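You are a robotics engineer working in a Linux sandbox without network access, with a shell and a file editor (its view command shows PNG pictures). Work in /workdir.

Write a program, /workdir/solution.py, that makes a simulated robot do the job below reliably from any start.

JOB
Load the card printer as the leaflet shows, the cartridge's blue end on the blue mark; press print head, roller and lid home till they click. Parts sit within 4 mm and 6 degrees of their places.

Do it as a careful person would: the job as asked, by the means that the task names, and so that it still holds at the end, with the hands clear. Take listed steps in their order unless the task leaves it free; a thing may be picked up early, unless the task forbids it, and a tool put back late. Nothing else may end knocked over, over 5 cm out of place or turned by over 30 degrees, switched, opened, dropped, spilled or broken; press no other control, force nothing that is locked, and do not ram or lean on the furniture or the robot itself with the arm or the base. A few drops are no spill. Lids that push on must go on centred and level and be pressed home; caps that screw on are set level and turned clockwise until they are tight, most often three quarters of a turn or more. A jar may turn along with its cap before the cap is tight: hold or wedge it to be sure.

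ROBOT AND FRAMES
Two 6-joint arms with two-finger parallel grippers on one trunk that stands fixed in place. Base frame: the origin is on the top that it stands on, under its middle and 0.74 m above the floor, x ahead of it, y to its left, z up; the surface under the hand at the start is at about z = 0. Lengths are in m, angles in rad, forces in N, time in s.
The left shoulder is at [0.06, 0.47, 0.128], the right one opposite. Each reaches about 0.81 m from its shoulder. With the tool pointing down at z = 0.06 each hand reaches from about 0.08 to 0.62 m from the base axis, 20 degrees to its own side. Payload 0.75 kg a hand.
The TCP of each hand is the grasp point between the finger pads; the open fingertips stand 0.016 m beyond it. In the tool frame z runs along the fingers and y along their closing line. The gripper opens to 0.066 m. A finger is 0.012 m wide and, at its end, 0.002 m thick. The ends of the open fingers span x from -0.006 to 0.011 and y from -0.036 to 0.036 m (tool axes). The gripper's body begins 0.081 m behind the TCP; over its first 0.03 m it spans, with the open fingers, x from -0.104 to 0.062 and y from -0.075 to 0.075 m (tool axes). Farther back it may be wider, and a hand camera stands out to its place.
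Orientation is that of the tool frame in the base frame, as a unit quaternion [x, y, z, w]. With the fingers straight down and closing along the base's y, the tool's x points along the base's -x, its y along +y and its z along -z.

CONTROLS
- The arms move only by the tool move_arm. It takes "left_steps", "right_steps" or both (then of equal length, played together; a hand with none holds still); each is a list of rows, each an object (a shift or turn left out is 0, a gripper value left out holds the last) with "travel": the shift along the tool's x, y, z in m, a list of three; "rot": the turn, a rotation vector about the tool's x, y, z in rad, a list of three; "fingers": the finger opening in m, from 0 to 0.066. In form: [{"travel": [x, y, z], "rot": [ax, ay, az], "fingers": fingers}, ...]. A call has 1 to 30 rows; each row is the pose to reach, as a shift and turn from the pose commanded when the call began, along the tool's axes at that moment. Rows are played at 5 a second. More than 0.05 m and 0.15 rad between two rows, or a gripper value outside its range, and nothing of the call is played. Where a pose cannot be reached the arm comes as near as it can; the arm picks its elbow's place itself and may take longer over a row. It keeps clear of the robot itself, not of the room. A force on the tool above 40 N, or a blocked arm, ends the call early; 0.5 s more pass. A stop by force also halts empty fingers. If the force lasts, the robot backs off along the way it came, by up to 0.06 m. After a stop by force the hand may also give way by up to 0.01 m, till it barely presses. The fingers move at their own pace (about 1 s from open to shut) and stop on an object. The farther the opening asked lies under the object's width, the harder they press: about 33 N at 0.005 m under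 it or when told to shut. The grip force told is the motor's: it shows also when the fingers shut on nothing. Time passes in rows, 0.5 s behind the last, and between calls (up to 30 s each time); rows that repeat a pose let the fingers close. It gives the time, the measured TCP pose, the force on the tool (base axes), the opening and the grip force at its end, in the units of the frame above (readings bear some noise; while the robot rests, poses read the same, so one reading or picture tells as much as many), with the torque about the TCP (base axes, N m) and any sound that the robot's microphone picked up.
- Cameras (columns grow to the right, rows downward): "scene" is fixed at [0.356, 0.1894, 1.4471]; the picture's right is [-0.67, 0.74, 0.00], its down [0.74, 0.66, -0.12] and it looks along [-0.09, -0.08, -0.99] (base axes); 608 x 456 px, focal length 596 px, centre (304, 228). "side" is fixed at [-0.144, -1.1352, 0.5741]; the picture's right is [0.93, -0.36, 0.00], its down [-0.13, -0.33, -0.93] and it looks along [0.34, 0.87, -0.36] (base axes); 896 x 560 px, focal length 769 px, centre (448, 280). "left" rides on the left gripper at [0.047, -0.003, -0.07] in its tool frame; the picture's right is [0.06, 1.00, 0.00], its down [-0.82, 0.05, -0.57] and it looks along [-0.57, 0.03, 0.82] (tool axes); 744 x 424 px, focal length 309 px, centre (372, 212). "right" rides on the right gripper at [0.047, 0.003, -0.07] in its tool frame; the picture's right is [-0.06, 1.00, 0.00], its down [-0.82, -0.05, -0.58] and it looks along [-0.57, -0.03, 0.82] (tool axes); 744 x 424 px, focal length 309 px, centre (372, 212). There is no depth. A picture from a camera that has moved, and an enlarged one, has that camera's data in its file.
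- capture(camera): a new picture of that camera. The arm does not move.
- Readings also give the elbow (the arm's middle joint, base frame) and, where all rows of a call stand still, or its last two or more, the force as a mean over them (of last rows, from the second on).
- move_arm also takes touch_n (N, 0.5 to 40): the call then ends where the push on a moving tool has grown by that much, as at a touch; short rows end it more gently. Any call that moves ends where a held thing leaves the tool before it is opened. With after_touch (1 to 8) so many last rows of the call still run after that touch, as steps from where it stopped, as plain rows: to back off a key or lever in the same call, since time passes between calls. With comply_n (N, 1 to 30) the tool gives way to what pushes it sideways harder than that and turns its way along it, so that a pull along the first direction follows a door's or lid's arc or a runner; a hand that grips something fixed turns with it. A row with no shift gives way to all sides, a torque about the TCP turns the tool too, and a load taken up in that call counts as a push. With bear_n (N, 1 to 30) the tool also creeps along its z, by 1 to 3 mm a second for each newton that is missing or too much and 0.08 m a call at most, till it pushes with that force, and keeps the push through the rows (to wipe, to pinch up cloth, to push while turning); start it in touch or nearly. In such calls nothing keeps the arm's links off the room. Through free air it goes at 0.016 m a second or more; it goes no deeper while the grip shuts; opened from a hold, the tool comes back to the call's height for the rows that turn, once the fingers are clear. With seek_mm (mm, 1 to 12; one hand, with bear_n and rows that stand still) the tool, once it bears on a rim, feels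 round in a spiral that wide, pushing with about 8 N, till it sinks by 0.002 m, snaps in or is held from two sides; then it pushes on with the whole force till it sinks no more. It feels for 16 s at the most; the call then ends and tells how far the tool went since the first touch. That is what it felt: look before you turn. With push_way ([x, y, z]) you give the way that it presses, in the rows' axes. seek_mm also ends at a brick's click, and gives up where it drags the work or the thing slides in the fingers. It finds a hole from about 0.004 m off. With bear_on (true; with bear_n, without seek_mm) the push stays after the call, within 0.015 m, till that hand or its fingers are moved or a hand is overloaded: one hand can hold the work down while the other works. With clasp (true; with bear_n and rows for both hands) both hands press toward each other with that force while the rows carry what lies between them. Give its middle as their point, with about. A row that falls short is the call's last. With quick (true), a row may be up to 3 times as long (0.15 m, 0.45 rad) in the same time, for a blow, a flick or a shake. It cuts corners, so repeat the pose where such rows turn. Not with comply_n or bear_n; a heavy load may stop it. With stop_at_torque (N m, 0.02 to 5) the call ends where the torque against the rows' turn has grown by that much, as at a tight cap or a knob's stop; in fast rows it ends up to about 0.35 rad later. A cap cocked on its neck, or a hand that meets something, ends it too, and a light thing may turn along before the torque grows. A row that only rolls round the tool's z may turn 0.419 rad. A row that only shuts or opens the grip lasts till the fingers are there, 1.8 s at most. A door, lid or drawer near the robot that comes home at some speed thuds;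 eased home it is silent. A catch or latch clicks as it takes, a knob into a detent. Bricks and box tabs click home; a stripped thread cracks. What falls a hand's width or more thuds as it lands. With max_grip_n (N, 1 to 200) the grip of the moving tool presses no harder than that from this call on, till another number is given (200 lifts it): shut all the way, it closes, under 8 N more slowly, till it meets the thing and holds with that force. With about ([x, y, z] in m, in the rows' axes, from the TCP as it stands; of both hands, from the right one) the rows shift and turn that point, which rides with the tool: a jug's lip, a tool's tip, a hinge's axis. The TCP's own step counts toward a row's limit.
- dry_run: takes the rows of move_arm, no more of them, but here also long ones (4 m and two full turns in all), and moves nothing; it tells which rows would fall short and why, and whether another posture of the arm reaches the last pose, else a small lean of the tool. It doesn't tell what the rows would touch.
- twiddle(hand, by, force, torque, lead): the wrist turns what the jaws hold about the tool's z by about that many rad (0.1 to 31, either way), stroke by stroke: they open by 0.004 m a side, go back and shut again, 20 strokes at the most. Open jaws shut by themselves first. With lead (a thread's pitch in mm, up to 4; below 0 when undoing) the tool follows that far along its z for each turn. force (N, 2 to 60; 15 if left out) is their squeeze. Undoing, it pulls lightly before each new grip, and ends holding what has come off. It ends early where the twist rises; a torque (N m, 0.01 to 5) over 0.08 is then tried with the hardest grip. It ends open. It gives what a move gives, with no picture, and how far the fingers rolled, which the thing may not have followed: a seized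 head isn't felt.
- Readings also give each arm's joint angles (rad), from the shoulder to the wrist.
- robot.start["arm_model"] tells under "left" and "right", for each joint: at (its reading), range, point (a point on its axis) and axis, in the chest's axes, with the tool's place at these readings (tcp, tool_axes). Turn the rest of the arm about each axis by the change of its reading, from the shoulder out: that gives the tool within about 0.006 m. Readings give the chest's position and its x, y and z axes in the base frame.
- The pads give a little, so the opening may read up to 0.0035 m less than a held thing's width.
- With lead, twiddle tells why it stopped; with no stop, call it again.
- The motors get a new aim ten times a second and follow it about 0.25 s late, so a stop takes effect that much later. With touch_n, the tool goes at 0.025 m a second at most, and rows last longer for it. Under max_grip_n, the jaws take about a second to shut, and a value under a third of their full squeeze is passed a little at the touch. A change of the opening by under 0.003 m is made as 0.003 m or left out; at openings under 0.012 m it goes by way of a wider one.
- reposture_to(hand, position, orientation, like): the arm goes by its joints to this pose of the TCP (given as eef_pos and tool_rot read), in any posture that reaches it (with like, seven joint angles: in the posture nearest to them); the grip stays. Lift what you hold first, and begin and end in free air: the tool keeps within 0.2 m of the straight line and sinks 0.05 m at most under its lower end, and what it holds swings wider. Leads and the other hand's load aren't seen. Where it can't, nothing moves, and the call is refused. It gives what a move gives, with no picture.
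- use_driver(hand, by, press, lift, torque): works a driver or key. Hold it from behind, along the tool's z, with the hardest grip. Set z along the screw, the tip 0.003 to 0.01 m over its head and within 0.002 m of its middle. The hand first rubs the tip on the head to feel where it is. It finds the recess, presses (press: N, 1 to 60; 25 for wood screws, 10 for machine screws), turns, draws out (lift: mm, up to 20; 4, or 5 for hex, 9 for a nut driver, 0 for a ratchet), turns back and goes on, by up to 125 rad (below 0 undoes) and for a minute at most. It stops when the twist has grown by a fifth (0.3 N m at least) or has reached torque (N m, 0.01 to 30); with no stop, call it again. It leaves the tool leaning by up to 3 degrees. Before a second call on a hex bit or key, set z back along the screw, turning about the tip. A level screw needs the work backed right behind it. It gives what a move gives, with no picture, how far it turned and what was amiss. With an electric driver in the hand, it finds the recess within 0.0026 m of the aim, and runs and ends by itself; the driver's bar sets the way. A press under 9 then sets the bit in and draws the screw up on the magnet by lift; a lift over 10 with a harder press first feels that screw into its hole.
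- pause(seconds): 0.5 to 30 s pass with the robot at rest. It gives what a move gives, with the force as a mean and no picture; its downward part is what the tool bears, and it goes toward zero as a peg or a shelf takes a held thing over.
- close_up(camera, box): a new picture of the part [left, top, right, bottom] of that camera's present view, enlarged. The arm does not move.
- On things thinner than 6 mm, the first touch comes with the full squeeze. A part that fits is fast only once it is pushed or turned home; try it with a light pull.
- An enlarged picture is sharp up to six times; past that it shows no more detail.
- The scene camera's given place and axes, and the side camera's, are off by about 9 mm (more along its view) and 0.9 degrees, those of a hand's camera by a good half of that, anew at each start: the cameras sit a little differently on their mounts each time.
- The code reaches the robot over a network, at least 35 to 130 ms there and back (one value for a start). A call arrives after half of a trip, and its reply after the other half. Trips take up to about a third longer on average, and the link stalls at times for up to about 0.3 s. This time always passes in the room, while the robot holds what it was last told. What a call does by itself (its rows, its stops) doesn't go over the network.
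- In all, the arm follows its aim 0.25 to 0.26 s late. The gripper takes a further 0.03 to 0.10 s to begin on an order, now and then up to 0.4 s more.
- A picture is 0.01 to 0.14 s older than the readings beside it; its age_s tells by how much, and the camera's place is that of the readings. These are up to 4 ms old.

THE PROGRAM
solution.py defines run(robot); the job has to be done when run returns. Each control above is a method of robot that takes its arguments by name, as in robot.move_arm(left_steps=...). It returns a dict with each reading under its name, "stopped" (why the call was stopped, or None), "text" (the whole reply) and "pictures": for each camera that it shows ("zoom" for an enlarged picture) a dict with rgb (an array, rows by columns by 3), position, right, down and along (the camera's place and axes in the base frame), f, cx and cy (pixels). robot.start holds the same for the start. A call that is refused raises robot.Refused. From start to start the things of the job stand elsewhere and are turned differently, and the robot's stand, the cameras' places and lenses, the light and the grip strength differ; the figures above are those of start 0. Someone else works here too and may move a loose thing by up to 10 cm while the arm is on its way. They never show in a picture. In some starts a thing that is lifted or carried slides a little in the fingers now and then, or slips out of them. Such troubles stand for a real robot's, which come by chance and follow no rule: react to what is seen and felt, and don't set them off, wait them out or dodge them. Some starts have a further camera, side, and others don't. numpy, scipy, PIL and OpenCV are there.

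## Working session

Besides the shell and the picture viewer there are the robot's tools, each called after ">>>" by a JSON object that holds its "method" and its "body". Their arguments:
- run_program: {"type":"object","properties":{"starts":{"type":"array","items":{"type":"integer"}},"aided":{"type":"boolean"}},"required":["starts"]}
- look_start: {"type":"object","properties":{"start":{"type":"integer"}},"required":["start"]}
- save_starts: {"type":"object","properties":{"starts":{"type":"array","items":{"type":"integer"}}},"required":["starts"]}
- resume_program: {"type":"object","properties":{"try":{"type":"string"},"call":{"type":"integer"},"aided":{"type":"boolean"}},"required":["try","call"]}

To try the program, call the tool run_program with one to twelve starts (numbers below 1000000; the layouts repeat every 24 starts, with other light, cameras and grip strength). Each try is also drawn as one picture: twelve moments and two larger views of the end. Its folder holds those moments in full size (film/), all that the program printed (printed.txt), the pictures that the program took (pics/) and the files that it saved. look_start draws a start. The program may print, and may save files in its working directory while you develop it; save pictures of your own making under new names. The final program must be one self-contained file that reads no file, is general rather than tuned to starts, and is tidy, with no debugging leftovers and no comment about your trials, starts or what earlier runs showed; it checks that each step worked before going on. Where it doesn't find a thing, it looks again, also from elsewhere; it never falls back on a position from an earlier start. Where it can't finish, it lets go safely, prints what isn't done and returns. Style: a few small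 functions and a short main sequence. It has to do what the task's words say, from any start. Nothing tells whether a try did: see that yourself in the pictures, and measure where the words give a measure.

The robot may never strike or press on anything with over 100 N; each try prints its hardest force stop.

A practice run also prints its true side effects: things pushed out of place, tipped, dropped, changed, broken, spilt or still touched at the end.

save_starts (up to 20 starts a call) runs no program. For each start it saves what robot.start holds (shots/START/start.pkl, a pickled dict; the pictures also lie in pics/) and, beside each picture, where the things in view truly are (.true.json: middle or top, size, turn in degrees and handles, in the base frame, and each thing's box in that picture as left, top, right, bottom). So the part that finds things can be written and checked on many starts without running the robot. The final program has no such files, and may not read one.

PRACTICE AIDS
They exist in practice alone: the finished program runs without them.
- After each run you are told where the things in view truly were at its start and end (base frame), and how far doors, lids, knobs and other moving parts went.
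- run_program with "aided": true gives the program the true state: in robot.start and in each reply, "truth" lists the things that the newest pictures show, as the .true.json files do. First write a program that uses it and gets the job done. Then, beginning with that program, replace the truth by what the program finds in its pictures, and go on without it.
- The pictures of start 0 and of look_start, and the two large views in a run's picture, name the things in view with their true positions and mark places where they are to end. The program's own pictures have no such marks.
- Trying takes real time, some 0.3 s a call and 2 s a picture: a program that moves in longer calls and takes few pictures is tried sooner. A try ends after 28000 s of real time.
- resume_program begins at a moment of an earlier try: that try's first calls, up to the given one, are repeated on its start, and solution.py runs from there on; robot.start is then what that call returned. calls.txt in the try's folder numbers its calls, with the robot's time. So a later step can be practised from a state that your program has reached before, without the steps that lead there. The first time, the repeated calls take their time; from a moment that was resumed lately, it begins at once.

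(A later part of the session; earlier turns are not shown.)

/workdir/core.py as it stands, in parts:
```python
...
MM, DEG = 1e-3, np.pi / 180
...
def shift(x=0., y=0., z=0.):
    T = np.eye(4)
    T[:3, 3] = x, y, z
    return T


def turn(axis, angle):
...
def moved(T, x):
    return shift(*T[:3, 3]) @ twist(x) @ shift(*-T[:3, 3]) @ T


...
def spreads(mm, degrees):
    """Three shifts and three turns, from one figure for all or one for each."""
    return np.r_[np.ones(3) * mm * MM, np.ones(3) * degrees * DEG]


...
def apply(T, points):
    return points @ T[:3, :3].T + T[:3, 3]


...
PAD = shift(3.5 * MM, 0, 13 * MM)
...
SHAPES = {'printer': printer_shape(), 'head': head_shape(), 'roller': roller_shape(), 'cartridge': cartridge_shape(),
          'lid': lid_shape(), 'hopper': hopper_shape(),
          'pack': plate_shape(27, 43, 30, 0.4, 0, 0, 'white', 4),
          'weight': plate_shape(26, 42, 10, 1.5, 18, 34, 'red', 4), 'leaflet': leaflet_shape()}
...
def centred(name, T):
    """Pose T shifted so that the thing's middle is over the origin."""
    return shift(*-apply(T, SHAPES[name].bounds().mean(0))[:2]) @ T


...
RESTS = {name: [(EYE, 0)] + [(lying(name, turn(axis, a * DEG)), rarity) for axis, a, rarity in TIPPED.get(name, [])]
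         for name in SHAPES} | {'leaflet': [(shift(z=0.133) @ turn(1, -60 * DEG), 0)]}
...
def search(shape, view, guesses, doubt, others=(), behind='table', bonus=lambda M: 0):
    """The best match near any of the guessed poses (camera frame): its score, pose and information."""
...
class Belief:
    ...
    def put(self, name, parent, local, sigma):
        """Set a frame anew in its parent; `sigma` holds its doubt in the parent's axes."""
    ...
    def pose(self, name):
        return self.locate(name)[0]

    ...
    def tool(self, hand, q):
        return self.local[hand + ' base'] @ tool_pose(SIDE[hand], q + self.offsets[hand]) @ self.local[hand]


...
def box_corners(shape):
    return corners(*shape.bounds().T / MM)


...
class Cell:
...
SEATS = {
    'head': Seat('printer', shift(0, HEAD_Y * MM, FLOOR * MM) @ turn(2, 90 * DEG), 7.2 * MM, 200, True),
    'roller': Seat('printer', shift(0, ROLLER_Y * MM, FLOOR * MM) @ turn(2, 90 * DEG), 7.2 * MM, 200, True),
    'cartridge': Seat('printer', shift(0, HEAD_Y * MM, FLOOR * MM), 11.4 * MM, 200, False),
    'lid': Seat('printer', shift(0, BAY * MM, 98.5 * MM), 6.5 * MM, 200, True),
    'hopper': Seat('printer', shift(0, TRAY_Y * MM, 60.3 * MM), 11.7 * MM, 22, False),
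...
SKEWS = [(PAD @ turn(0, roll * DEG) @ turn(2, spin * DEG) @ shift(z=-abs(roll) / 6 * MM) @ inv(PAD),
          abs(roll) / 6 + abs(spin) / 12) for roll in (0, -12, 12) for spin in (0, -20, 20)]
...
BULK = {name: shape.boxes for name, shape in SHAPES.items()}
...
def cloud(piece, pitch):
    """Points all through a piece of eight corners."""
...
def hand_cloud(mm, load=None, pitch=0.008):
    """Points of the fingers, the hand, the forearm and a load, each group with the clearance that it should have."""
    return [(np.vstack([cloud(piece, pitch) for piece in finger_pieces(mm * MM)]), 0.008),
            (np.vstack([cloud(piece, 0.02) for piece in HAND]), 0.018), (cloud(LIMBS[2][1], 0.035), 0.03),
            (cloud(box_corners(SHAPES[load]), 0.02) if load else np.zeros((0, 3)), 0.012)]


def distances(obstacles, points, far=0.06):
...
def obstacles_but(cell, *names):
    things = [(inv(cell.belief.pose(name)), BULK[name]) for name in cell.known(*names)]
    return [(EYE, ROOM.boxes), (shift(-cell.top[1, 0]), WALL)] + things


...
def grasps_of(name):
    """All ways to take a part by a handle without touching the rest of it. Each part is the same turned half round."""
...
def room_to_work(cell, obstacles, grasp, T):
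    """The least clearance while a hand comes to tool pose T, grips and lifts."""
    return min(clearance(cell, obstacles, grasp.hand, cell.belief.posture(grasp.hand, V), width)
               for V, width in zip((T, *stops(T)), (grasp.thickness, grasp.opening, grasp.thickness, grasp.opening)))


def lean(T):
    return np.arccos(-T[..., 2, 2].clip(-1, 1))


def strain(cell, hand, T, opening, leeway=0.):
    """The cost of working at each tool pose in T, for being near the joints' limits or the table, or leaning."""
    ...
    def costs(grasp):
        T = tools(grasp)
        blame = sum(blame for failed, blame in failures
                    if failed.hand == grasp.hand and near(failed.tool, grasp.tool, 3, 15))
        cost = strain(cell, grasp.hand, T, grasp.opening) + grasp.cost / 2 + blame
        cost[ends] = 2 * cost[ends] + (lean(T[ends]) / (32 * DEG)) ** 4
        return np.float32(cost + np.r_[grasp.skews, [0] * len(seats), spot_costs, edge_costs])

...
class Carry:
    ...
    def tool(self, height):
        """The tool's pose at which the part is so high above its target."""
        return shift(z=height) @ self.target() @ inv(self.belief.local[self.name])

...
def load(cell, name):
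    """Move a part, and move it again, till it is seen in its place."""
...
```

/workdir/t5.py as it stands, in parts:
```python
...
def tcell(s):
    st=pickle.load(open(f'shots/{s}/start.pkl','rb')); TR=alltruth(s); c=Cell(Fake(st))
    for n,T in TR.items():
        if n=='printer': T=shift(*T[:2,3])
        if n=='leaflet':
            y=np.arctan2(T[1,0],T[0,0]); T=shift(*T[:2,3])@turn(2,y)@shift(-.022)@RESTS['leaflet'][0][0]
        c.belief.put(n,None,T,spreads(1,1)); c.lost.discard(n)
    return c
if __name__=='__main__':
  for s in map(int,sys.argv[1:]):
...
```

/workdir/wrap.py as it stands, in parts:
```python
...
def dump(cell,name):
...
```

View /workdir/v.png

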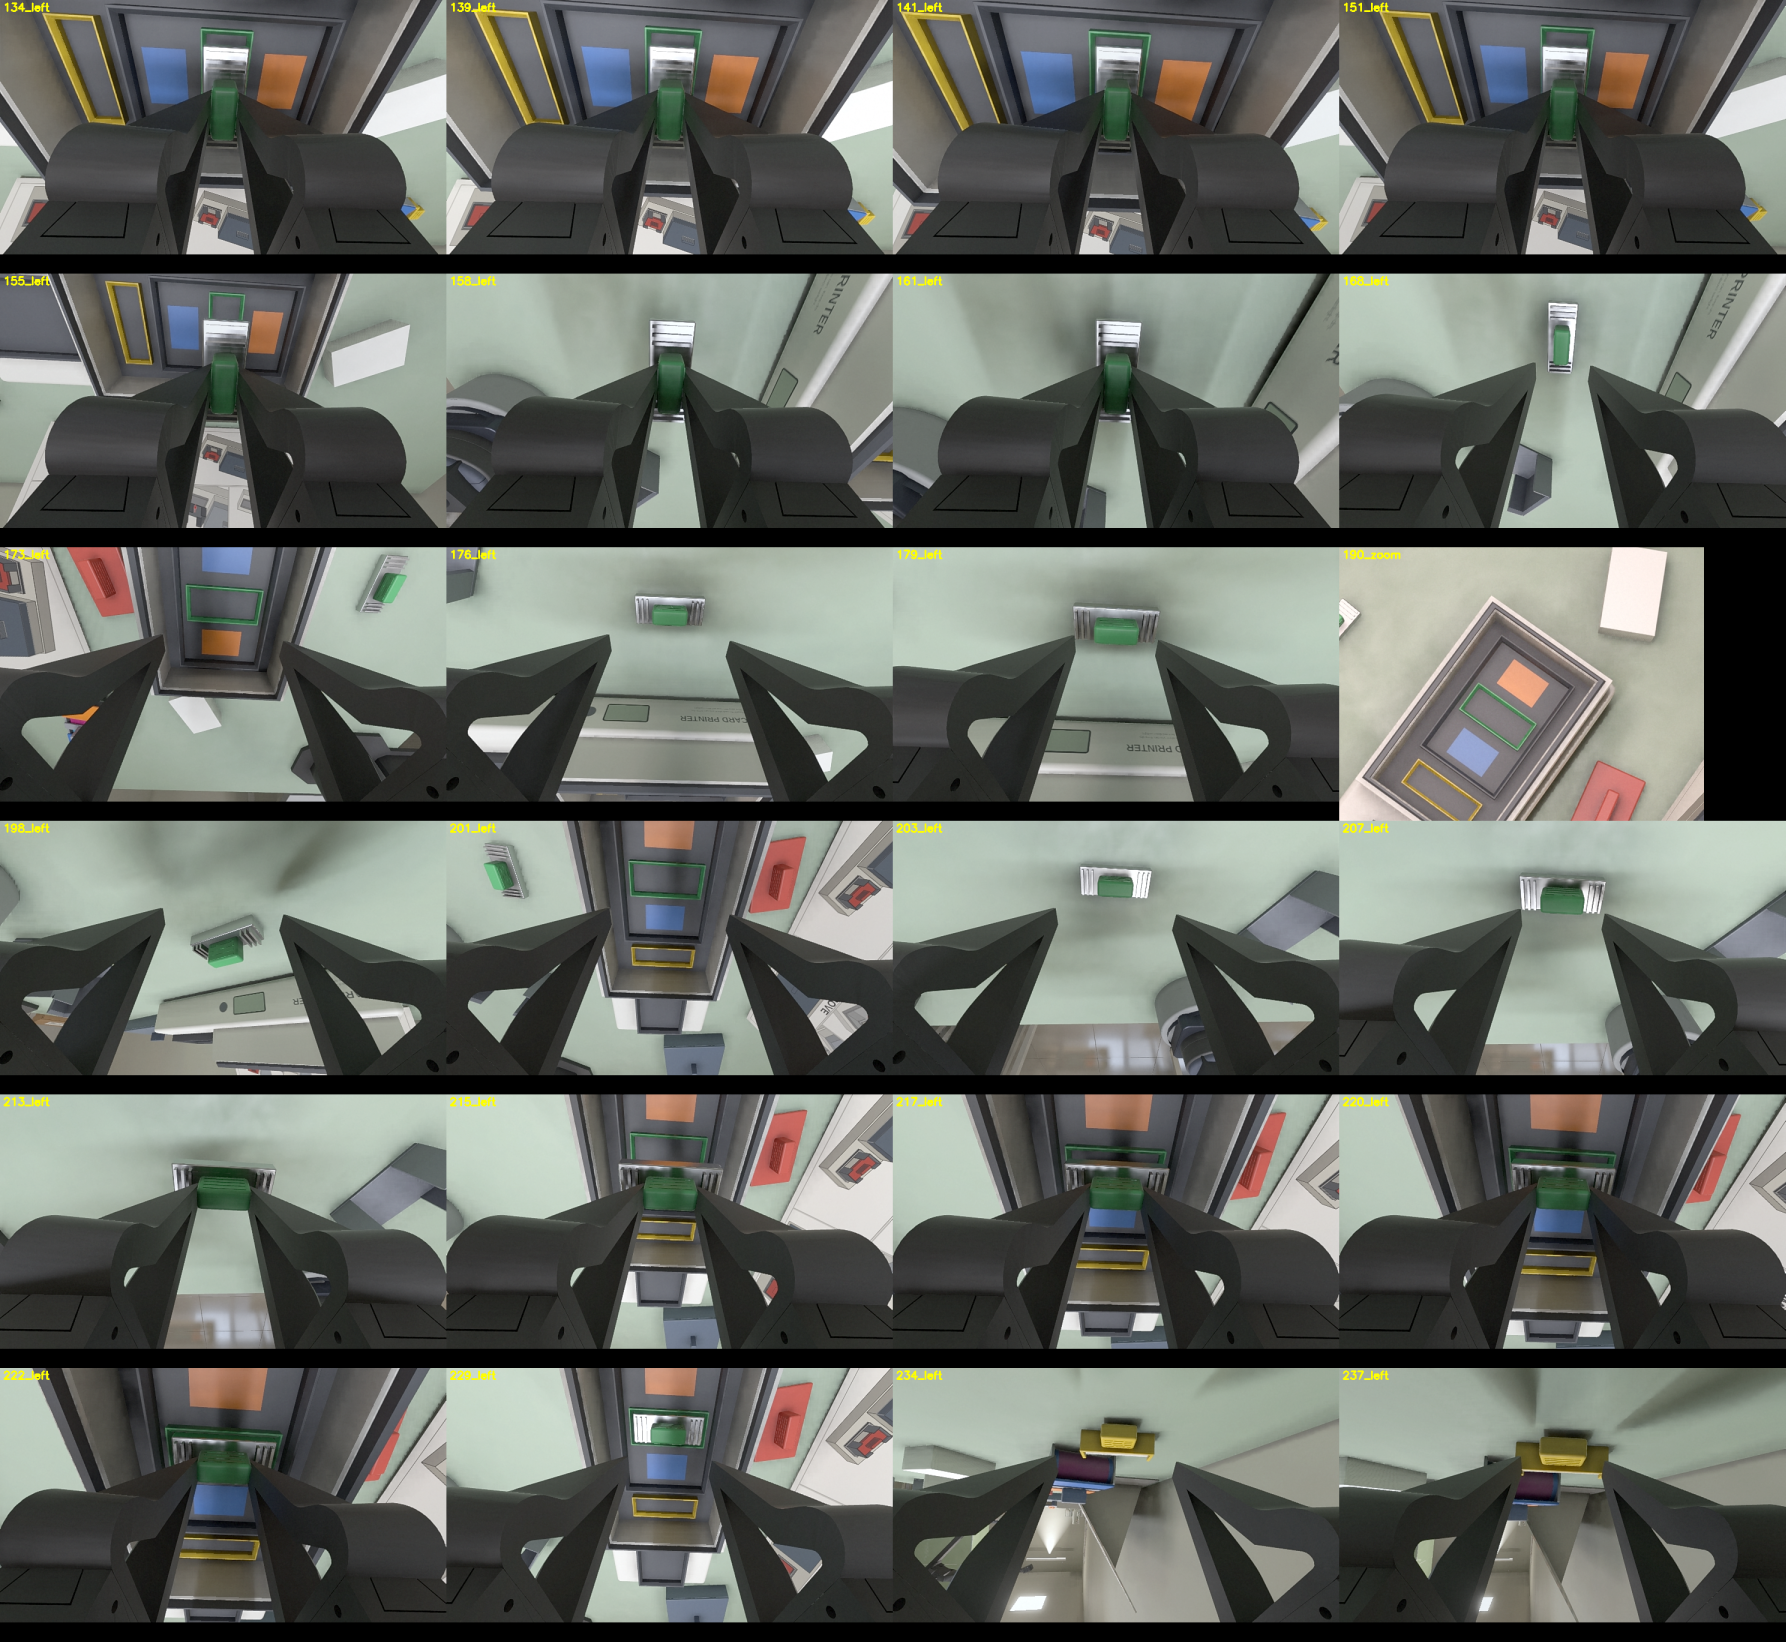

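```bash
cd /workdir && cat > st1.py <<'EOF'
import glob,re,collections,numpy as np
rows=collections.defaultdict(list)
for f in sorted(glob.glob('runs/0[34]*/trace.txt')):
    if int(f[5:8])<33: continue
    name=None; lu=None; sk=None; nl=0
    for l in open(f):
        m=re.search(r'PLAN (\w+)',l)
        if m: name=m[1]
        m=re.search(r'(line_up|sinks_to|press) -> (\w+) off \((.*?)\)',l)
        if ' look' in l: nl+=1
        if not m: continue
        v=np.array(m[3].split(),float)
        if m[1]=='line_up': lu=v; nl=0
        if m[1]=='sinks_to':
            sk=(m[2],v,nl); rows[name].append(np.r_[lu[:3],v[:3],nl])
            if m[2]=='False' or nl>1 and name in('head','roller','lid','cartridge','hopper'): print(f[5:-10],name,'lineup',lu[:3],'sinks',m[2],v,'looks',nl)
        if m[1]=='press' and (sk[0]=='False' or m[2]=='False'): print('      press',m[2],v)
np.set_printoptions(precision=1,suppress=True)
for n,r in rows.items():
    r=np.array(r); print(n,len(r),'mean',r.mean(0),'sd',r.std(0))
EOF
python3 st1.py
```

```text
033_start13 hopper lineup [-0.9  0.2 16.5] sinks True [-1.7  0.2  0.4 -0.1  0.7  0. ] looks 2
033_start23 hopper lineup [ 0.1  0.6 16.4] sinks False [-4.6 -2.3  0.2  0.   4.1  0.1] looks 1
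033_start23 hopper lineup [-1.1  0.1 14.7] sinks False [-1.   0.3  7.3  0.5 -0.1  0.6] looks 3
033_start23 hopper lineup [-1.4 -0.1 14.1] sinks False [-1.4 -0.1  3.6  0.1  1.2 -0.2] looks 3
033_start4 cartridge lineup [ 0.3 -0.8 15.7] sinks False [ 4.3 -0.6 10.2 -0.4 -2.8  0. ] looks 3
034_start38 weight lineup [ 0.7  0.3 27.5] sinks False [ 2.9  1.8 23.3  1.   0.7  0.3] looks 3
034_start38 weight lineup [-0.1 -0.2 26.9] sinks False [ 2.4  2.8 23.6  1.   0.1  0.6] looks 3
035_start36 head lineup [ 0.9 -0.1 10.6] sinks False [ 0.1 -0.3  4.4 -0.5 -0.2  0.1] looks 3
      press True [-0.7 -0.1  3.3 -0.1 -0.1  0.2]
036_start101 head lineup [-0.3 -0.5 11.7] sinks True [ 0.  -0.1 -0.3 -0.2  0.1  0.1] looks 2
036_start101 hopper lineup [ 0.6 -0.4 15.7] sinks False [-0.2 -2.2  6.   0.3  0.1 -0. ] looks 3
036_start101 hopper lineup [ 1.1  0.3 16. ] sinks True [-0.4 -0.7  0.7 -0.3  0.2  0.1] looks 2
037_start104 hopper lineup [ 0.6 -0.3 16.4] sinks False [ 0.6 -3.2  6.5 -0.3 -0.2  0.2] looks 3
037_start104 hopper lineup [ 0.2  0.9 14.8] sinks False [ 0.6 -2.4  8.   0.2 -0.3  0.3] looks 3
037_start104 hopper lineup [-0.5  0.2 14.8] sinks True [-0.1 -0.4  0.9 -0.1  0.3  0. ] looks 2
037_start105 roller lineup [ 0.3 -0.6 11.8] sinks True [ 0.5  0.3  0.4 -0.2 -0.  -0.2] looks 2
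040_start139487 hopper lineup [-0.4 -0.6 14.5] sinks False [ 1.  -3.   6.4  0.4 -0.4 -0. ] looks 3
040_start139487 hopper lineup [-0.2 -0.1 15.5] sinks False [ 0.4 -2.7  6.6  0.4 -0.5 -0. ] looks 3
040_start426734 hopper lineup [-0.3  0.7 15.3] sinks True [ 1.1 -2.4  1.1  0.2 -0.2 -0. ] looks 2
040_start532289 hopper lineup [ 0.4 -0.1 16.1] sinks False [ 0.6 -3.5  6.4 -0.3 -0.2 -0. ] looks 3
041_start19620 roller lineup [ 0.7  0.8 11.5] sinks False [ 0.6 -1.3  5.  -0.4 -0.1  0.1] looks 3
      press True [-0.  -0.4  3.7  0.1 -0.4  0. ]
041_start96602 hopper lineup [ 0.2  0.1 15.9] sinks False [-0.8 -2.   6.   0.2 -0.5 -0.1] looks 3
041_start96602 hopper lineup [-0.2 -0.3 15.2] sinks False [-0.8 -2.3  5.8  0.  -0.3 -0.2] looks 3
041_start96602 hopper lineup [ 0.2 -0.1 16.7] sinks False [-0.7 -2.1  6.   0.3 -0.1 -0.3] looks 3
041_start96602 hopper lineup [ 0.5 -0.2 15. ] sinks True [ 0.7 -0.   0.6  0.1 -0.1  0. ] looks 2
045_start281860 hopper lineup [ 0.9 -0.4 15.1] sinks True [ 2.1 -0.8  0.7  0.1 -0.2 -0.1] looks 2
045_start298704 hopper lineup [ 0.8  0.3 16.6] sinks True [ 0.4  0.3  1.2  0.1  0.1 -0.1] looks 2
045_start706136 hopper lineup [ 1.1 -0.2 15.5] sinks True [ 0.4 -0.9  0.9 -0.3  0.  -0.1] looks 2
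045_start768103 pack lineup [ 0.1 -0.2 56.3] sinks False [ 0.5 -4.4  0.2 -4.2 -0.3 -0.1] looks 2
045_start768103 pack lineup [ 0.5  0.6 57.6] sinks False [ 0.7 -6.2 -3.7 -4.3  0.  -0. ] looks 2
045_start768103 pack lineup [-0.6  0.5 57.1] sinks False [ 0.4 -4.3 20.5 -0.6 -0.7  0.1] looks 4
045_start768103 pack lineup [-0.3  0.8 57.1] sinks False [ 0.9 -4.4 -3.4 -4.1 -0.1  0. ] looks 2
045_start882083 head lineup [ 0.2 -0.7 12.4] sinks True [-0.3  0.6 -0.3  0.3  0.1 -0. ] looks 2
045_start882083 roller lineup [-0.1  0.1 11.7] sinks False [ 1.7  1.5  3.9  0.7 -0.5  0. ] looks 3
      press True [-0.1 -3.8 -3.8 -0.7 -0.1  0.2]
046_start661795 hopper lineup [ 0.2 -0.9 16.4] sinks False [-0.2 -2.7  6.6  0.2 -0.1  0.2] looks 3
046_start661795 hopper lineup [-0.   0.  16.4] sinks False [-0.3 -1.7  6.8  1.  -0.3 -0. ] looks 3
046_start661795 hopper lineup [ 0.4  0.1 16. ] sinks False [-0.3 -2.3  6.7  0.1 -0.4  0.2] looks 3
046_start661795 hopper lineup [ 1.   0.7 15.7] sinks True [ 0.9 -0.8  1.  -0.6 -0.2  0.1] looks 2
046_start664177 head lineup [-0.4  0.1 10.4] sinks False [ 0.  -0.8  3.4 -0.3 -0.1  0. ] looks 3
      press True [-0.2 -0.   1.7  0.1 -0.1  0.3]
049_start949280 cartridge lineup [ 0.2 -1.2 15.5] sinks False [-0.  -4.5  8.2 -3.6 -0.  -0.4] looks 2
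head 68 mean [ 0.1 -0.  11.3 -0.1 -0.1 -0.1  1.1] sd [0.4 0.4 0.6 0.5 0.5 1.2 0.4]
roller 67 mean [ 0.   0.  11.2  0.1 -0.4  0.4  1.1] sd [0.5 0.4 0.6 0.4 0.6 1.1 0.4]
cartridge 69 mean [ 0.  -0.  15.5  0.2 -0.2  0.6  1. ] sd [0.5 0.5 0.6 0.6 0.7 1.6 0.3]
lid 66 mean [ 0.   0.1 10.6  0.2  0.3  0.8  1. ] sd [0.4 0.5 0.7 0.5 0.6 0.5 0. ]
hopper 78 mean [ 0.   0.  15.8 -0.1 -0.8  2.   1.5] sd [0.6 0.4 0.7 0.9 1.  2.2 0.8]
pack 132 mean [-0.   0.  57.1  0.1 -0.2 20.2  1.5] sd [ 0.4  0.5  0.6  0.6  1.2 19.9  0.5]
weight 124 mean [-0.1  0.2 27.   0.1  0.1  5.1  1.5] sd [0.4 0.4 0.8 0.9 0.8 5.9 0.5]
```

```bash
cd /workdir && for r in 041_start96602 046_start661795 037_start104; do echo == $r; awk '/PLAN hopper.*seat/{f=1} /SEATED hopper/{f=0} f' runs/$r/trace.txt | grep -E "H:hop.*true|sinks_to|PLAN|TROUBLE" | sed -E 's/ (pri|lid|lea|pac|wei|hea|rol|car)!?[0-9]+\/[0-9]+//g; s/ERR.*//' | cut -c1-170 | head -32; done
```

```text
== 041_start96602
[264] PLAN hopper right 3  lean 0>0 (0.12 -0.14) > seat t=645.8
[282]  look72 right H:hop55/0  inhand (0.4 0.1 2.4 -0.3 0.2 -0.1) off (0.3 0.1 60.9 -0.1 0.2 -0.0) true (1 0 59) 90 1 
[284]  look73 right H:hop58/0  inhand (0.4 0.1 2.3 -0.3 0.3 -0.0) off (0.6 -0.4 23.7 0.0 -0.0 -0.2) true (1 0 21) 90 1 
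[288]  look74 right H:hop58/1  inhand (0.3 0.1 2.3 -0.3 0.2 -0.1) off (-1.5 0.4 15.1 -0.1 0.2 0.5) true (0 0 13) 90 1 
[290]  look75 right H:hop57/1  inhand (0.3 0.1 2.2 -0.3 0.2 -0.0) off (0.2 0.1 15.9 0.1 0.1 -0.0) true (2 0 13) 90 1 
[292]  look76 right H:hop51/12  inhand (-0.1 -0.4 0.2 1.6 0.0 -0.2) off (-1.3 -1.1 5.3 1.7 0.4 -0.1) true (1 -2 2) 90 4 
[294]  look77 right H:hop46/4  inhand (-0.3 -0.2 -3.1 1.0 0.1 -0.1) off (-1.0 -2.5 6.6 -0.5 -0.3 -0.2) true (1 -2 2) 90 4 
[296]  look78 right H:hop48/5  inhand (-0.4 -0.3 -2.4 0.9 0.6 0.0) off (-0.8 -2.0 6.0 0.2 -0.5 -0.1) true (1 -2 2) 90 4 
[296]   sinks_to -> False off (-0.8 -2.0 6.0 0.2 -0.5 -0.1)
[298]  look79 right H:hop57/1  inhand (0.3 0.2 1.5 -0.3 0.7 -0.1) off (-0.7 -1.9 17.1 -1.3 -0.0 -0.0) true (1 -1 15) 90 1 
[303]  look80 right H:hop57/1  inhand (0.2 0.2 1.7 -0.5 0.6 -0.0) off (-0.2 -0.3 15.2 0.1 -0.1 -0.1) true (1 0 12) 90 0 
[305]  look81 right H:hop51/10  inhand (-0.3 -0.3 -0.0 1.5 0.4 -0.2) off (-1.2 -0.9 5.4 1.8 0.5 -0.1) true (1 -2 2) 90 4 
[307]  look82 right H:hop46/6  inhand (-0.5 -0.3 -3.2 1.2 0.7 -0.2) off (-0.8 -2.6 6.0 -0.4 -0.3 -0.3) true (1 -2 2) 90 4 
[309]  look83 right H:hop48/6  inhand (-0.6 -0.3 -2.5 1.1 1.1 -0.2) off (-0.8 -2.3 5.8 0.0 -0.3 -0.2) true (1 -2 2) 90 4 
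[309]   sinks_to -> False off (-0.8 -2.3 5.8 0.0 -0.3 -0.2)
[311]  look84 right H:hop57/1  inhand (0.2 0.2 1.5 -0.3 1.3 -0.2) off (-0.1 -1.5 17.0 -1.6 0.1 -0.1) true (1 -1 15) 90 2 
[313]  look85 right H:hop57/1  inhand (0.2 0.2 1.5 -0.4 1.2 -0.1) off (0.2 -0.1 16.7 -0.2 0.1 -0.2) true (2 0 14) 90 1 
[315]  look86 right H:hop51/9  inhand (-0.3 -0.3 0.0 1.5 1.0 -0.2) off (-1.0 -0.8 5.1 2.0 0.4 -0.1) true (1 -2 2) 90 4 
[317]  look87 right H:hop47/8  inhand (-0.6 -0.1 -2.8 1.5 1.1 -0.1) off (-0.8 -2.2 6.3 0.1 -0.2 -0.3) true (1 -2 2) 90 4 
[319]  look88 right H:hop47/8  inhand (-0.6 -0.1 -2.4 1.5 1.1 0.1) off (-0.7 -2.1 6.0 0.3 -0.1 -0.3) true (1 -2 2) 90 4 
[319]   sinks_to -> False off (-0.7 -2.1 6.0 0.3 -0.1 -0.3)
[321]  look89 right H:hop57/1  inhand (0.2 0.2 1.3 -0.3 1.3 -0.1) off (-0.4 -1.7 17.4 -1.4 -0.3 0.2) true (1 -1 15) 90 1 
[321] TROUBLE in insert : the hopper does not go in
[324]  look90 right H:hop53/1  inhand (-0.0 0.1 2.0 -0.2 1.1 0.0) off (-0.5 -1.3 83.4 -1.5 0.0 0.4) true (1 -1 81) 90 2 
[336] PLAN hopper right 3  lean 0>0 (0.37 -0.34) > seat t=793.0
[351]  look98 right H:hop53/0  inhand (-0.3 0.1 -1.4 -0.3 -0.2 0.0) off (0.9 -0.2 63.7 -0.3 0.1 -0.3) true (1 0 62) -90 1 
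[353]  look99 right H:hop54/0  inhand (-0.2 0.0 -1.5 -0.2 -0.2 0.0) off (0.9 0.3 25.5 -0.1 -0.1 -0.3) true (1 0 24) -90 1 
[358]  look100 right H:hop54/0  inhand (-0.3 0.0 -1.6 -0.1 -0.2 0.0) off (0.5 -0.2 15.0 0.1 0.1 -0.0) true (1 0 13) -90 0 
[360]  look101 right H:hop48/12  inhand (-0.6 0.0 -4.0 -1.5 -0.3 -0.4) off (0.8 -1.1 5.2 1.2 0.1 0.2) true (1 -2 2) -90 3 
[362]  look102 right H:hop53/6  inhand (-0.3 0.1 -1.8 -1.2 -0.1 -0.4) off (0.7 -0.0 0.6 0.1 -0.1 0.0) true (1 0 -1) -90 0 
[362]   sinks_to -> True off (0.7 -0.0 0.6 0.1 -0.1 0.0)
== 046_start661795
[267] PLAN hopper right 3  lean 0>0 (0.15 -0.11) > seat t=518.0
[285]  look73 right H:hop55/1  inhand (0.5 0.1 -1.0 -0.3 0.1 -0.1) off (0.8 -1.4 64.7 -0.5 -0.4 -0.0) true (1 -1 63) -90 1 
[287]  look74 right H:hop55/2  inhand (0.5 0.2 -1.1 -0.3 0.2 -0.1) off (0.3 0.5 25.0 -0.1 -0.4 0.0) true (1 1 23) -90 0 
[289]  look75 right H:hop56/2  inhand (0.5 0.1 -1.1 -0.3 0.2 -0.1) off (0.2 -0.9 16.4 -0.2 -0.1 -0.2) true (1 0 14) -90 0 
[291]  look76 right H:hop50/4  inhand (0.8 -0.0 -3.9 1.0 -0.1 -0.3) off (-0.5 -1.1 6.6 1.4 0.3 0.4) true (1 -1 3) -90 4 
[293]  look77 right H:hop48/7  inhand (0.3 0.1 -6.3 0.9 -0.1 -0.5) off (-0.0 -2.5 6.6 0.3 -0.3 0.2) true (1 -1 3) -90 4 
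[295]  look78 right H:hop48/7  inhand (0.4 0.1 -6.3 0.9 -0.0 -0.6) off (-0.2 -2.7 6.6 0.2 -0.1 0.2) true (1 -1 3) -90 4 
[295]   sinks_to -> False off (-0.2 -2.7 6.6 0.2 -0.1 0.2)
[297]  look79 right H:hop55/2  inhand (0.6 0.1 -1.6 -0.3 -0.1 -0.1) off (-1.4 -1.8 17.5 -1.1 0.1 -0.3) true (-1 -1 15) -91 1 
[303]  look80 right H:hop56/3  inhand (0.6 0.1 -1.7 -0.5 -0.1 -0.1) off (-0.0 0.0 16.4 0.0 -0.1 -0.0) true (1 1 14) -90 0 
[305]  look81 right H:hop50/5  inhand (0.9 0.0 -4.8 1.0 -0.6 -0.5) off (-0.4 -1.3 7.0 1.3 0.1 0.6) true (1 -1 4) -90 4 
[307]  look82 right H:hop47/3  inhand (0.6 0.1 -8.5 0.3 -0.5 -0.8) off (-0.1 -3.0 7.6 -0.7 -0.3 0.3) true (1 -1 3) -90 5 
[309]  look83 right H:hop48/9  inhand (0.1 0.0 -6.4 1.0 -0.4 -0.9) off (-0.3 -1.7 6.8 1.0 -0.3 -0.0) true (1 -1 3) -90 5 
[309]   sinks_to -> False off (-0.3 -1.7 6.8 1.0 -0.3 -0.0)
[311]  look84 right H:hop56/0  inhand (0.6 0.1 -1.8 -0.2 -0.5 -0.1) off (0.1 -2.5 18.7 -1.4 -0.0 -0.9) true (1 -2 17) -91 1 
[318]  look85 right H:hop57/2  inhand (0.4 0.3 -1.1 0.2 -0.5 0.2) off (0.4 0.1 16.0 0.6 0.0 -0.1) true (1 0 14) -90 0 
[320]  look86 right H:hop48/1  inhand (0.3 0.0 -6.7 0.5 -0.6 -0.2) off (-0.3 -2.2 6.5 0.2 -0.4 0.2) true (1 -1 3) -90 5 
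[322]  look87 right H:hop49/1  inhand (0.2 0.1 -6.8 0.6 -0.6 -0.2) off (-0.4 -2.2 6.5 0.5 -0.5 0.2) true (1 -1 3) -90 4 
[324]  look88 right H:hop47/1  inhand (0.2 0.0 -7.3 0.4 -0.7 -0.2) off (-0.3 -2.3 6.7 0.1 -0.4 0.2) true (1 -1 3) -90 4 
[324]   sinks_to -> False off (-0.3 -2.3 6.7 0.1 -0.4 0.2)
[326]  look89 right H:hop56/2  inhand (0.4 0.3 -1.4 0.5 -0.8 0.1) off (-1.1 -0.6 16.2 -0.1 0.1 -0.1) true (0 0 14) -90 1 
[326] TROUBLE in insert : the hopper does not go in
[329]  look90 right H:hop54/1  inhand (0.3 0.3 -1.2 0.2 -0.9 0.2) off (-2.0 0.2 81.4 -0.2 0.2 -0.0) true (-2 1 80) -90 1 
[341] PLAN hopper right 3  lean 0>0 (0.31 -0.28) > seat t=657.9
[358]  look98 right H:hop56/1  inhand (0.8 -0.1 -1.5 -0.2 0.2 0.2) off (-0.2 0.3 66.1 0.3 0.2 0.0) true (0 1 64) -90 0 
[360]  look99 right H:hop54/1  inhand (0.8 -0.1 -1.7 -0.1 0.1 0.2) off (1.2 0.6 26.5 0.1 -0.4 -0.1) true (1 1 25) -90 1 
[362]  look100 right H:hop54/1  inhand (0.8 -0.1 -1.6 -0.1 0.0 0.2) off (1.0 0.7 15.7 0.1 -0.1 -0.2) true (1 0 14) -90 0 
[364]  look101 right H:hop53/25  inhand (0.7 0.0 -2.5 -2.6 -0.1 -0.2) off (0.9 -0.1 5.2 2.5 -0.3 0.2) true (1 -1 3) -90 3 
[366]  look102 right H:hop52/13  inhand (0.7 0.0 -2.3 -1.9 -0.1 -0.1) off (0.9 -0.8 1.0 -0.6 -0.2 0.1) true (1 0 -1) -90 0 
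[366]   sinks_to -> True off (0.9 -0.8 1.0 -0.6 -0.2 0.1)
== 037_start104
[291] PLAN hopper right 3  lean 0>0 (0.17 -0.11) > seat t=713.5
[308]  look78 right H:hop54/2  inhand (0.7 0.1 -0.6 -0.3 0.2 -0.0) off (2.7 -1.7 63.2 -0.7 -0.2 -0.0) true (3 -1 62) 90 1 
[310]  look79 right H:hop56/2  inhand (0.7 0.1 -0.6 -0.4 0.3 -0.0) off (-0.0 -0.9 24.4 -0.1 -0.0 -0.0) true (0 -1 23) 90 0 
[316]  look80 right H:hop57/2  inhand (0.7 0.1 -0.6 -0.4 0.2 -0.0) off (0.6 -0.3 16.4 0.2 -0.1 0.1) true (1 0 15) 90 0 
[318]  look81 right H:hop46/2  inhand (0.7 0.4 -5.7 -0.0 0.3 0.1) off (0.2 -2.8 6.4 0.3 -0.2 0.2) true (1 -2 2) 90 4 
[320]  look82 right H:hop46/3  inhand (0.6 0.4 -5.8 0.4 0.1 -0.1) off (0.2 -2.8 6.1 0.6 -0.2 -0.1) true (1 -2 2) 90 4 
[322]  look83 right H:hop47/3  inhand (0.8 0.4 -7.0 -0.1 0.1 -0.4) off (0.6 -3.2 6.5 -0.3 -0.2 0.2) true (1 -2 2) 90 4 
[322]   sinks_to -> False off (0.6 -3.2 6.5 -0.3 -0.2 0.2)
[324]  look84 right H:hop56/0  inhand (0.7 0.0 -1.1 -0.1 0.1 -0.1) off (-0.3 -1.2 18.2 0.2 -0.1 -0.5) true (0 -1 16) 89 0 
[327]  look85 right H:hop56/1  inhand (0.7 0.0 -1.0 -0.4 -0.0 -0.0) off (0.2 0.9 14.8 0.2 0.2 0.1) true (1 1 13) 90 0 
[329]  look86 right H:hop48/3  inhand (1.0 0.3 -7.8 -0.4 0.2 -0.1) off (0.6 -2.5 8.5 -0.1 -0.1 0.3) true (1 -1 4) 90 4 
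[331]  look87 right H:hop48/3  inhand (0.8 0.3 -7.5 -0.1 -0.0 -0.5) off (0.5 -2.3 7.5 0.7 -0.2 0.2) true (1 -1 3) 90 5 
[333]  look88 right H:hop47/3  inhand (0.9 0.3 -8.3 -0.3 -0.4 -0.5) off (0.6 -2.4 8.0 0.2 -0.3 0.3) true (1 -1 3) 90 5 
[333]   sinks_to -> False off (0.6 -2.4 8.0 0.2 -0.3 0.3)
[335]  look89 right H:hop56/0  inhand (0.6 -0.0 -1.4 -0.0 -0.6 -0.0) off (-0.5 0.6 16.8 0.0 0.1 -0.5) true (0 1 15) 89 0 
[342]  look90 right H:hop57/1  inhand (0.6 -0.0 -1.4 -0.4 -0.6 0.0) off (-0.5 0.2 14.8 -0.3 0.0 0.1) true (0 1 13) 90 0 
[344]  look91 right H:hop47/1  inhand (0.4 0.3 -5.6 0.2 -0.4 0.2) off (0.2 -2.7 5.7 0.5 -0.4 -0.0) true (1 -2 2) 90 3 
[346]  look92 right H:hop55/1  inhand (0.3 -0.1 -1.6 -0.3 -1.5 0.4) off (-0.1 -0.4 0.9 -0.1 0.3 0.0) true (1 0 -1) 90 0 
[346]   sinks_to -> True off (-0.1 -0.4 0.9 -0.1 0.3 0.0)
```

```bash
cd /workdir && cat > mc1.py <<'EOF'
"""Monte Carlo: a part is moved by up to 10 cm; is there any first pick?  -> mc_K.pkl"""
from t5 import *
def fill(c,name):
    for n,seat in SEATS.items():
        if n==name: break
        c.belief.put(n,None,c.belief.pose(seat.holder)@seat.pose,spreads(1,1))
def best_room(c,name,enough=.45):
    here=c.belief.pose(name); ob=obstacles_but(c,name); S=np.array([s for s,_ in SKEWS]); items=[]
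    G=grasps_of(name)
    for key in {(g.hand,g.opening) for g in G}:
        gs=[g for g in G if (g.hand,g.opening)==key]
        T=np.array([here@g.tool@S for g in gs]).reshape(-1,4,4)
        cost=strain(c,key[0],T,key[1])+np.array([np.array(g.skews)+g.cost for g in gs]).ravel()
        items+=[(cost[k],gs[k//len(S)],T[k]) for k in np.flatnonzero(np.isfinite(cost))]
    items.sort(key=lambda i:i[0]); best=-9
    for cost,g,T in items:
        best=max(best,room_to_work(c,ob,g,T))
        if best>enough: break
    return best,len(items)
def cell_of(s):
    c=tcell(s)
    if 'leaflet' in c.lost:
        P=c.belief.pose('printer'); c.belief.put('leaflet',None,P@shift(.23)@RESTS['leaflet'][0][0],spreads(1,1)); c.lost.discard('leaflet')
    c.top=np.array([[-.06,-.6],[c.belief.pose('printer')[0,3]+.39,.6]])
    return c
if __name__=='__main__':
    k=int(sys.argv[1]); rng=np.random.default_rng(k); out=[]
    for s in range(k,24,2):
        c=cell_of(s)
        if c.lost: print(s,'missing',c.lost); continue
        for name in SEATS:
            fill(c,name); T0=c.belief.pose(name); ob=obstacles_but(c,name); pts=cloud(box_corners(SHAPES[name]),.008); n=0
            while n<12:
                a=rng.uniform(0,6.28); r=rng.uniform(.025,.1); T=moved(T0,np.r_[r*np.cos(a),r*np.sin(a),0,0,0,rng.uniform(-.3,.3)])
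                p=apply(T,pts)
                if distances(ob,p).min()<.006 or (p[:,:2]<c.top[0]).any() or (p[:,:2]>c.top[1]).any(): continue
                n+=1; c.belief.put(name,None,T,spreads(1,1)); room,m=best_room(c,name); out.append((s,name,T,room,m))
                if room<.3: print(s,name,T[:2,3]-[c.belief.pose('printer')[0,3],0],T[:2,3],f'room {room:.2f} of {m}',flush=True)
    pickle.dump(out,open(f'mc_{k}.pkl','wb'))
EOF
(OMP_NUM_THREADS=1 timeout 570 python3 mc1.py 0 > /tmp/m0.txt 2>&1 & OMP_NUM_THREADS=1 timeout 570 python3 mc1.py 1 > /tmp/m1.txt 2>&1; wait); cat /tmp/m0.txt /tmp/m1.txt; ls mc_*.pkl
```

```text
0 head [0.13 0.01] [0.44 0.01] room 0.23 of 377
8 head [ 0.11 -0.01] [ 0.46 -0.01] room 0.08 of 227
8 head [ 0.1  -0.02] [ 0.45 -0.02] room -0.10 of 170
8 head [ 0.11 -0.02] [ 0.46 -0.02] room 0.10 of 137
3 weight [0.14 0.08] [0.49 0.08] room 0.21 of 491
3 weight [0.14 0.08] [0.49 0.08] room 0.20 of 496
15 head [ 0.15 -0.02] [ 0.51 -0.02] room 0.07 of 216
15 head [ 0.13 -0.  ] [ 0.49 -0.  ] room 0.14 of 135
17 roller [0.14 0.08] [0.49 0.08] room 0.21 of 187
17 roller [0.16 0.05] [0.52 0.05] room 0.30 of 176
mc_0.pkl
mc_1.pkl
```

```bash
cd /workdir && rm -rf src_ok6 && cp -r src src_ok6 && cat ed.py && cat > mc2.py <<'EOF'
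from mc1 import *
cases=[x for k in (0,1) for x in pickle.load(open(f'mc_{k}.pkl','rb')) if x[3]<.3]
cases.append((8,'head',shift(.466,-.023,0)@turn(2,-28*DEG)@centred('head',RESTS['head'][2][0]),0,0))
def mk(roll,spin): return PAD@turn(0,roll*DEG)@turn(2,spin*DEG)@shift(z=-abs(roll)/6*MM)@inv(PAD)
if __name__=='__main__':
  RS=[(r,s) for r in range(-36,37,12) for s in range(-60,61,15)]; W=np.array([mk(*x) for x in RS]); ex=np.array([abs(r)/6+abs(s)/12 for r,s in RS])
  for s,name,T,room,m in cases[int(sys.argv[1])::2]:
    c=cell_of(s); fill(c,name); c.belief.put(name,None,T,spreads(1,1)); ob=obstacles_but(c,name); t=time.time(); P=[]
    for g in grasps_of(name):
        picks=g.tool@W; costs=strain(c,g.hand,T@picks,g.opening)+ex+g.cost
        P+=[(costs[k],g,picks[k],RS[k]) for k in np.flatnonzero(np.isfinite(costs))]
    P.sort(key=lambda i:i[0]); n=0; print(s,name,T[:2,3],len(P),'best_room',best_room(c,name))
    for i,(cost,g,pick,rs) in enumerate(P):
        own=min(distances([(pick,BULK[name])],pts,.003).min() for pts,_ in hand_cloud(round(g.opening/MM),None,.004)[:2])
        if own<.0019: continue
        r=room_to_work(c,ob,g,T@pick)
        if r>.25:
            print(f'    #{i} cost {cost:.1f} {g.hand} {g.thickness*1e3:.0f} {rs} lean {lean(T@pick)/DEG:.0f} room {r:.2f} {time.time()-t:.0f}s',flush=True); n+=1
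            if r>.6 or n>6: break
EOF
(OMP_NUM_THREADS=1 timeout 570 python3 mc2.py 0 > /tmp/m0.txt 2>&1 & OMP_NUM_THREADS=1 timeout 570 python3 mc2.py 1 > /tmp/m1.txt 2>&1; wait); cat /tmp/m0.txt /tmp/m1.txt
```

```text
def sub(path, old, new):
    path='/workdir/src/'+path; s=open(path).read(); assert s.count(old)==1, (path, s.count(old), old[:70]); open(path,'w').write(s.replace(old,new))
def cut(path, a, b, new):
    path='/workdir/src/'+path; s=open(path).read(); i=s.index(a); j=s.index(b,i) if b else len(s); open(path,'w').write(s[:i]+new+s[j:])
0 head [0.44 0.01] 2621 best_room (np.float64(0.22854239861386316), 377)
    #1324 cost 6.9 left 60 (-12, -30) lean 12 room 0.51 24s
    #1701 cost 8.6 right 60 (24, 30) lean 26 room 0.71 26s
8 head [ 0.45 -0.02] 1710 best_room (np.float64(-0.10151124676560912), 170)
    #291 cost 5.2 right 28 (24, 0) lean 31 room 0.47 9s
    #368 cost 5.7 right 28 (24, 0) lean 38 room 0.28 10s
    #619 cost 7.1 right 60 (12, -30) lean 16 room 0.31 14s
3 weight [0.49 0.08] 3381 best_room (np.float64(0.20807034919363854), 491)
    #1062 cost 5.6 left 12 (12, 30) lean 32 room 0.26 28s
    #1193 cost 5.9 left 36 (-12, -30) lean 12 room 0.30 30s
    #1271 cost 6.1 left 36 (12, 30) lean 12 room 0.27 31s
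    #1402 cost 6.4 left 12 (12, 30) lean 23 room 0.31 32s
    #1434 cost 6.5 left 36 (12, 45) lean 12 room 0.31 32s
    #1491 cost 6.7 left 36 (-24, -15) lean 26 room 0.51 33s
    #1588 cost 6.9 left 36 (12, 45) lean 12 room 0.31 34s
15 head [ 0.51 -0.02] 1655 best_room (np.float64(0.06668907582359912), 216)
    #258 cost 4.1 right 14 (0, -30) lean 30 room 0.34 8s
    #309 cost 4.5 right 28 (12, 15) lean 16 room 0.26 8s
    #981 cost 8.6 right 60 (-24, -30) lean 26 room 0.45 13s
    #1600 cost 13.5 right 60 (36, 60) lean 36 room 0.27 15s
17 roller [0.49 0.08] 1125 best_room (np.float64(0.20702459977433832), 187)
    #333 cost 4.8 left 22 (12, -15) lean 16 room 0.33 12s
    #404 cost 5.5 left 22 (-24, 0) lean 31 room 0.36 13s
    #408 cost 5.6 left 22 (24, 0) lean 31 room 0.29 13s
    #684 cost 8.0 left 22 (-24, -15) lean 26 room 0.34 14s
8 head [ 0.45 -0.02] 1462 best_room (np.float64(-0.17040109432498157), 97)
    #325 cost 6.9 right 60 (12, -30) lean 14 room 0.34 7s
8 head [ 0.46 -0.01] 1419 best_room (np.float64(0.08161641579039654), 227)
    #464 cost 6.3 right 28 (24, 0) lean 26 room 0.47 15s
    #480 cost 6.4 right 14 (-12, 30) lean 23 room 0.28 15s
    #614 cost 7.3 right 14 (12, 30) lean 23 room 0.37 17s
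8 head [ 0.46 -0.02] 1663 best_room (np.float64(0.10380083740023824), 137)
    #217 cost 5.2 right 28 (24, 0) lean 31 room 0.47 7s
    #415 cost 6.4 left 14 (-12, 30) lean 32 room 0.49 9s
    #589 cost 7.3 right 60 (12, -30) lean 16 room 0.36 12s
3 weight [0.49 0.08] 3405 best_room (np.float64(0.19767673539493788), 496)
    #1028 cost 5.5 left 12 (12, 30) lean 32 room 0.27 28s
    #1153 cost 5.8 left 36 (-12, -30) lean 12 room 0.30 29s
    #1229 cost 5.9 left 36 (12, 30) lean 12 room 0.27 30s
    #1321 cost 6.2 left 12 (12, 30) lean 23 room 0.31 31s
    #1400 cost 6.4 left 36 (12, 45) lean 12 room 0.31 32s
    #1460 cost 6.6 left 36 (-24, -15) lean 26 room 0.51 32s
    #1533 cost 6.7 left 36 (12, 45) lean 12 room 0.32 33s
15 head [ 0.49 -0.  ] 2121 best_room (np.float64(0.14289736417608112), 135)
    #458 cost 5.9 right 29 (12, -30) lean 23 room 0.46 9s
    #587 cost 6.4 right 14 (24, -15) lean 31 room 0.27 10s
    #1162 cost 8.7 left 14 (-36, -15) lean 46 room 0.34 14s
17 roller [0.52 0.05] 945 best_room (np.float64(0.2959284612894489), 176)
    #29 cost 1.6 left 28 (0, 0) lean 10 room 0.27 7s
    #31 cost 1.6 left 22 (0, 0) lean 20 room 0.26 7s
    #69 cost 2.3 left 22 (0, 0) lean 10 room 0.28 7s
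    #79 cost 2.7 left 22 (0, 0) lean 10 room 0.30 8s
    #120 cost 3.1 left 28 (-12, 0) lean 12 room 0.27 8s
    #130 cost 3.2 left 28 (-12, 0) lean 12 room 0.27 8s
    #253 cost 4.5 left 28 (-12, -15) lean 12 room 0.46 10s
```

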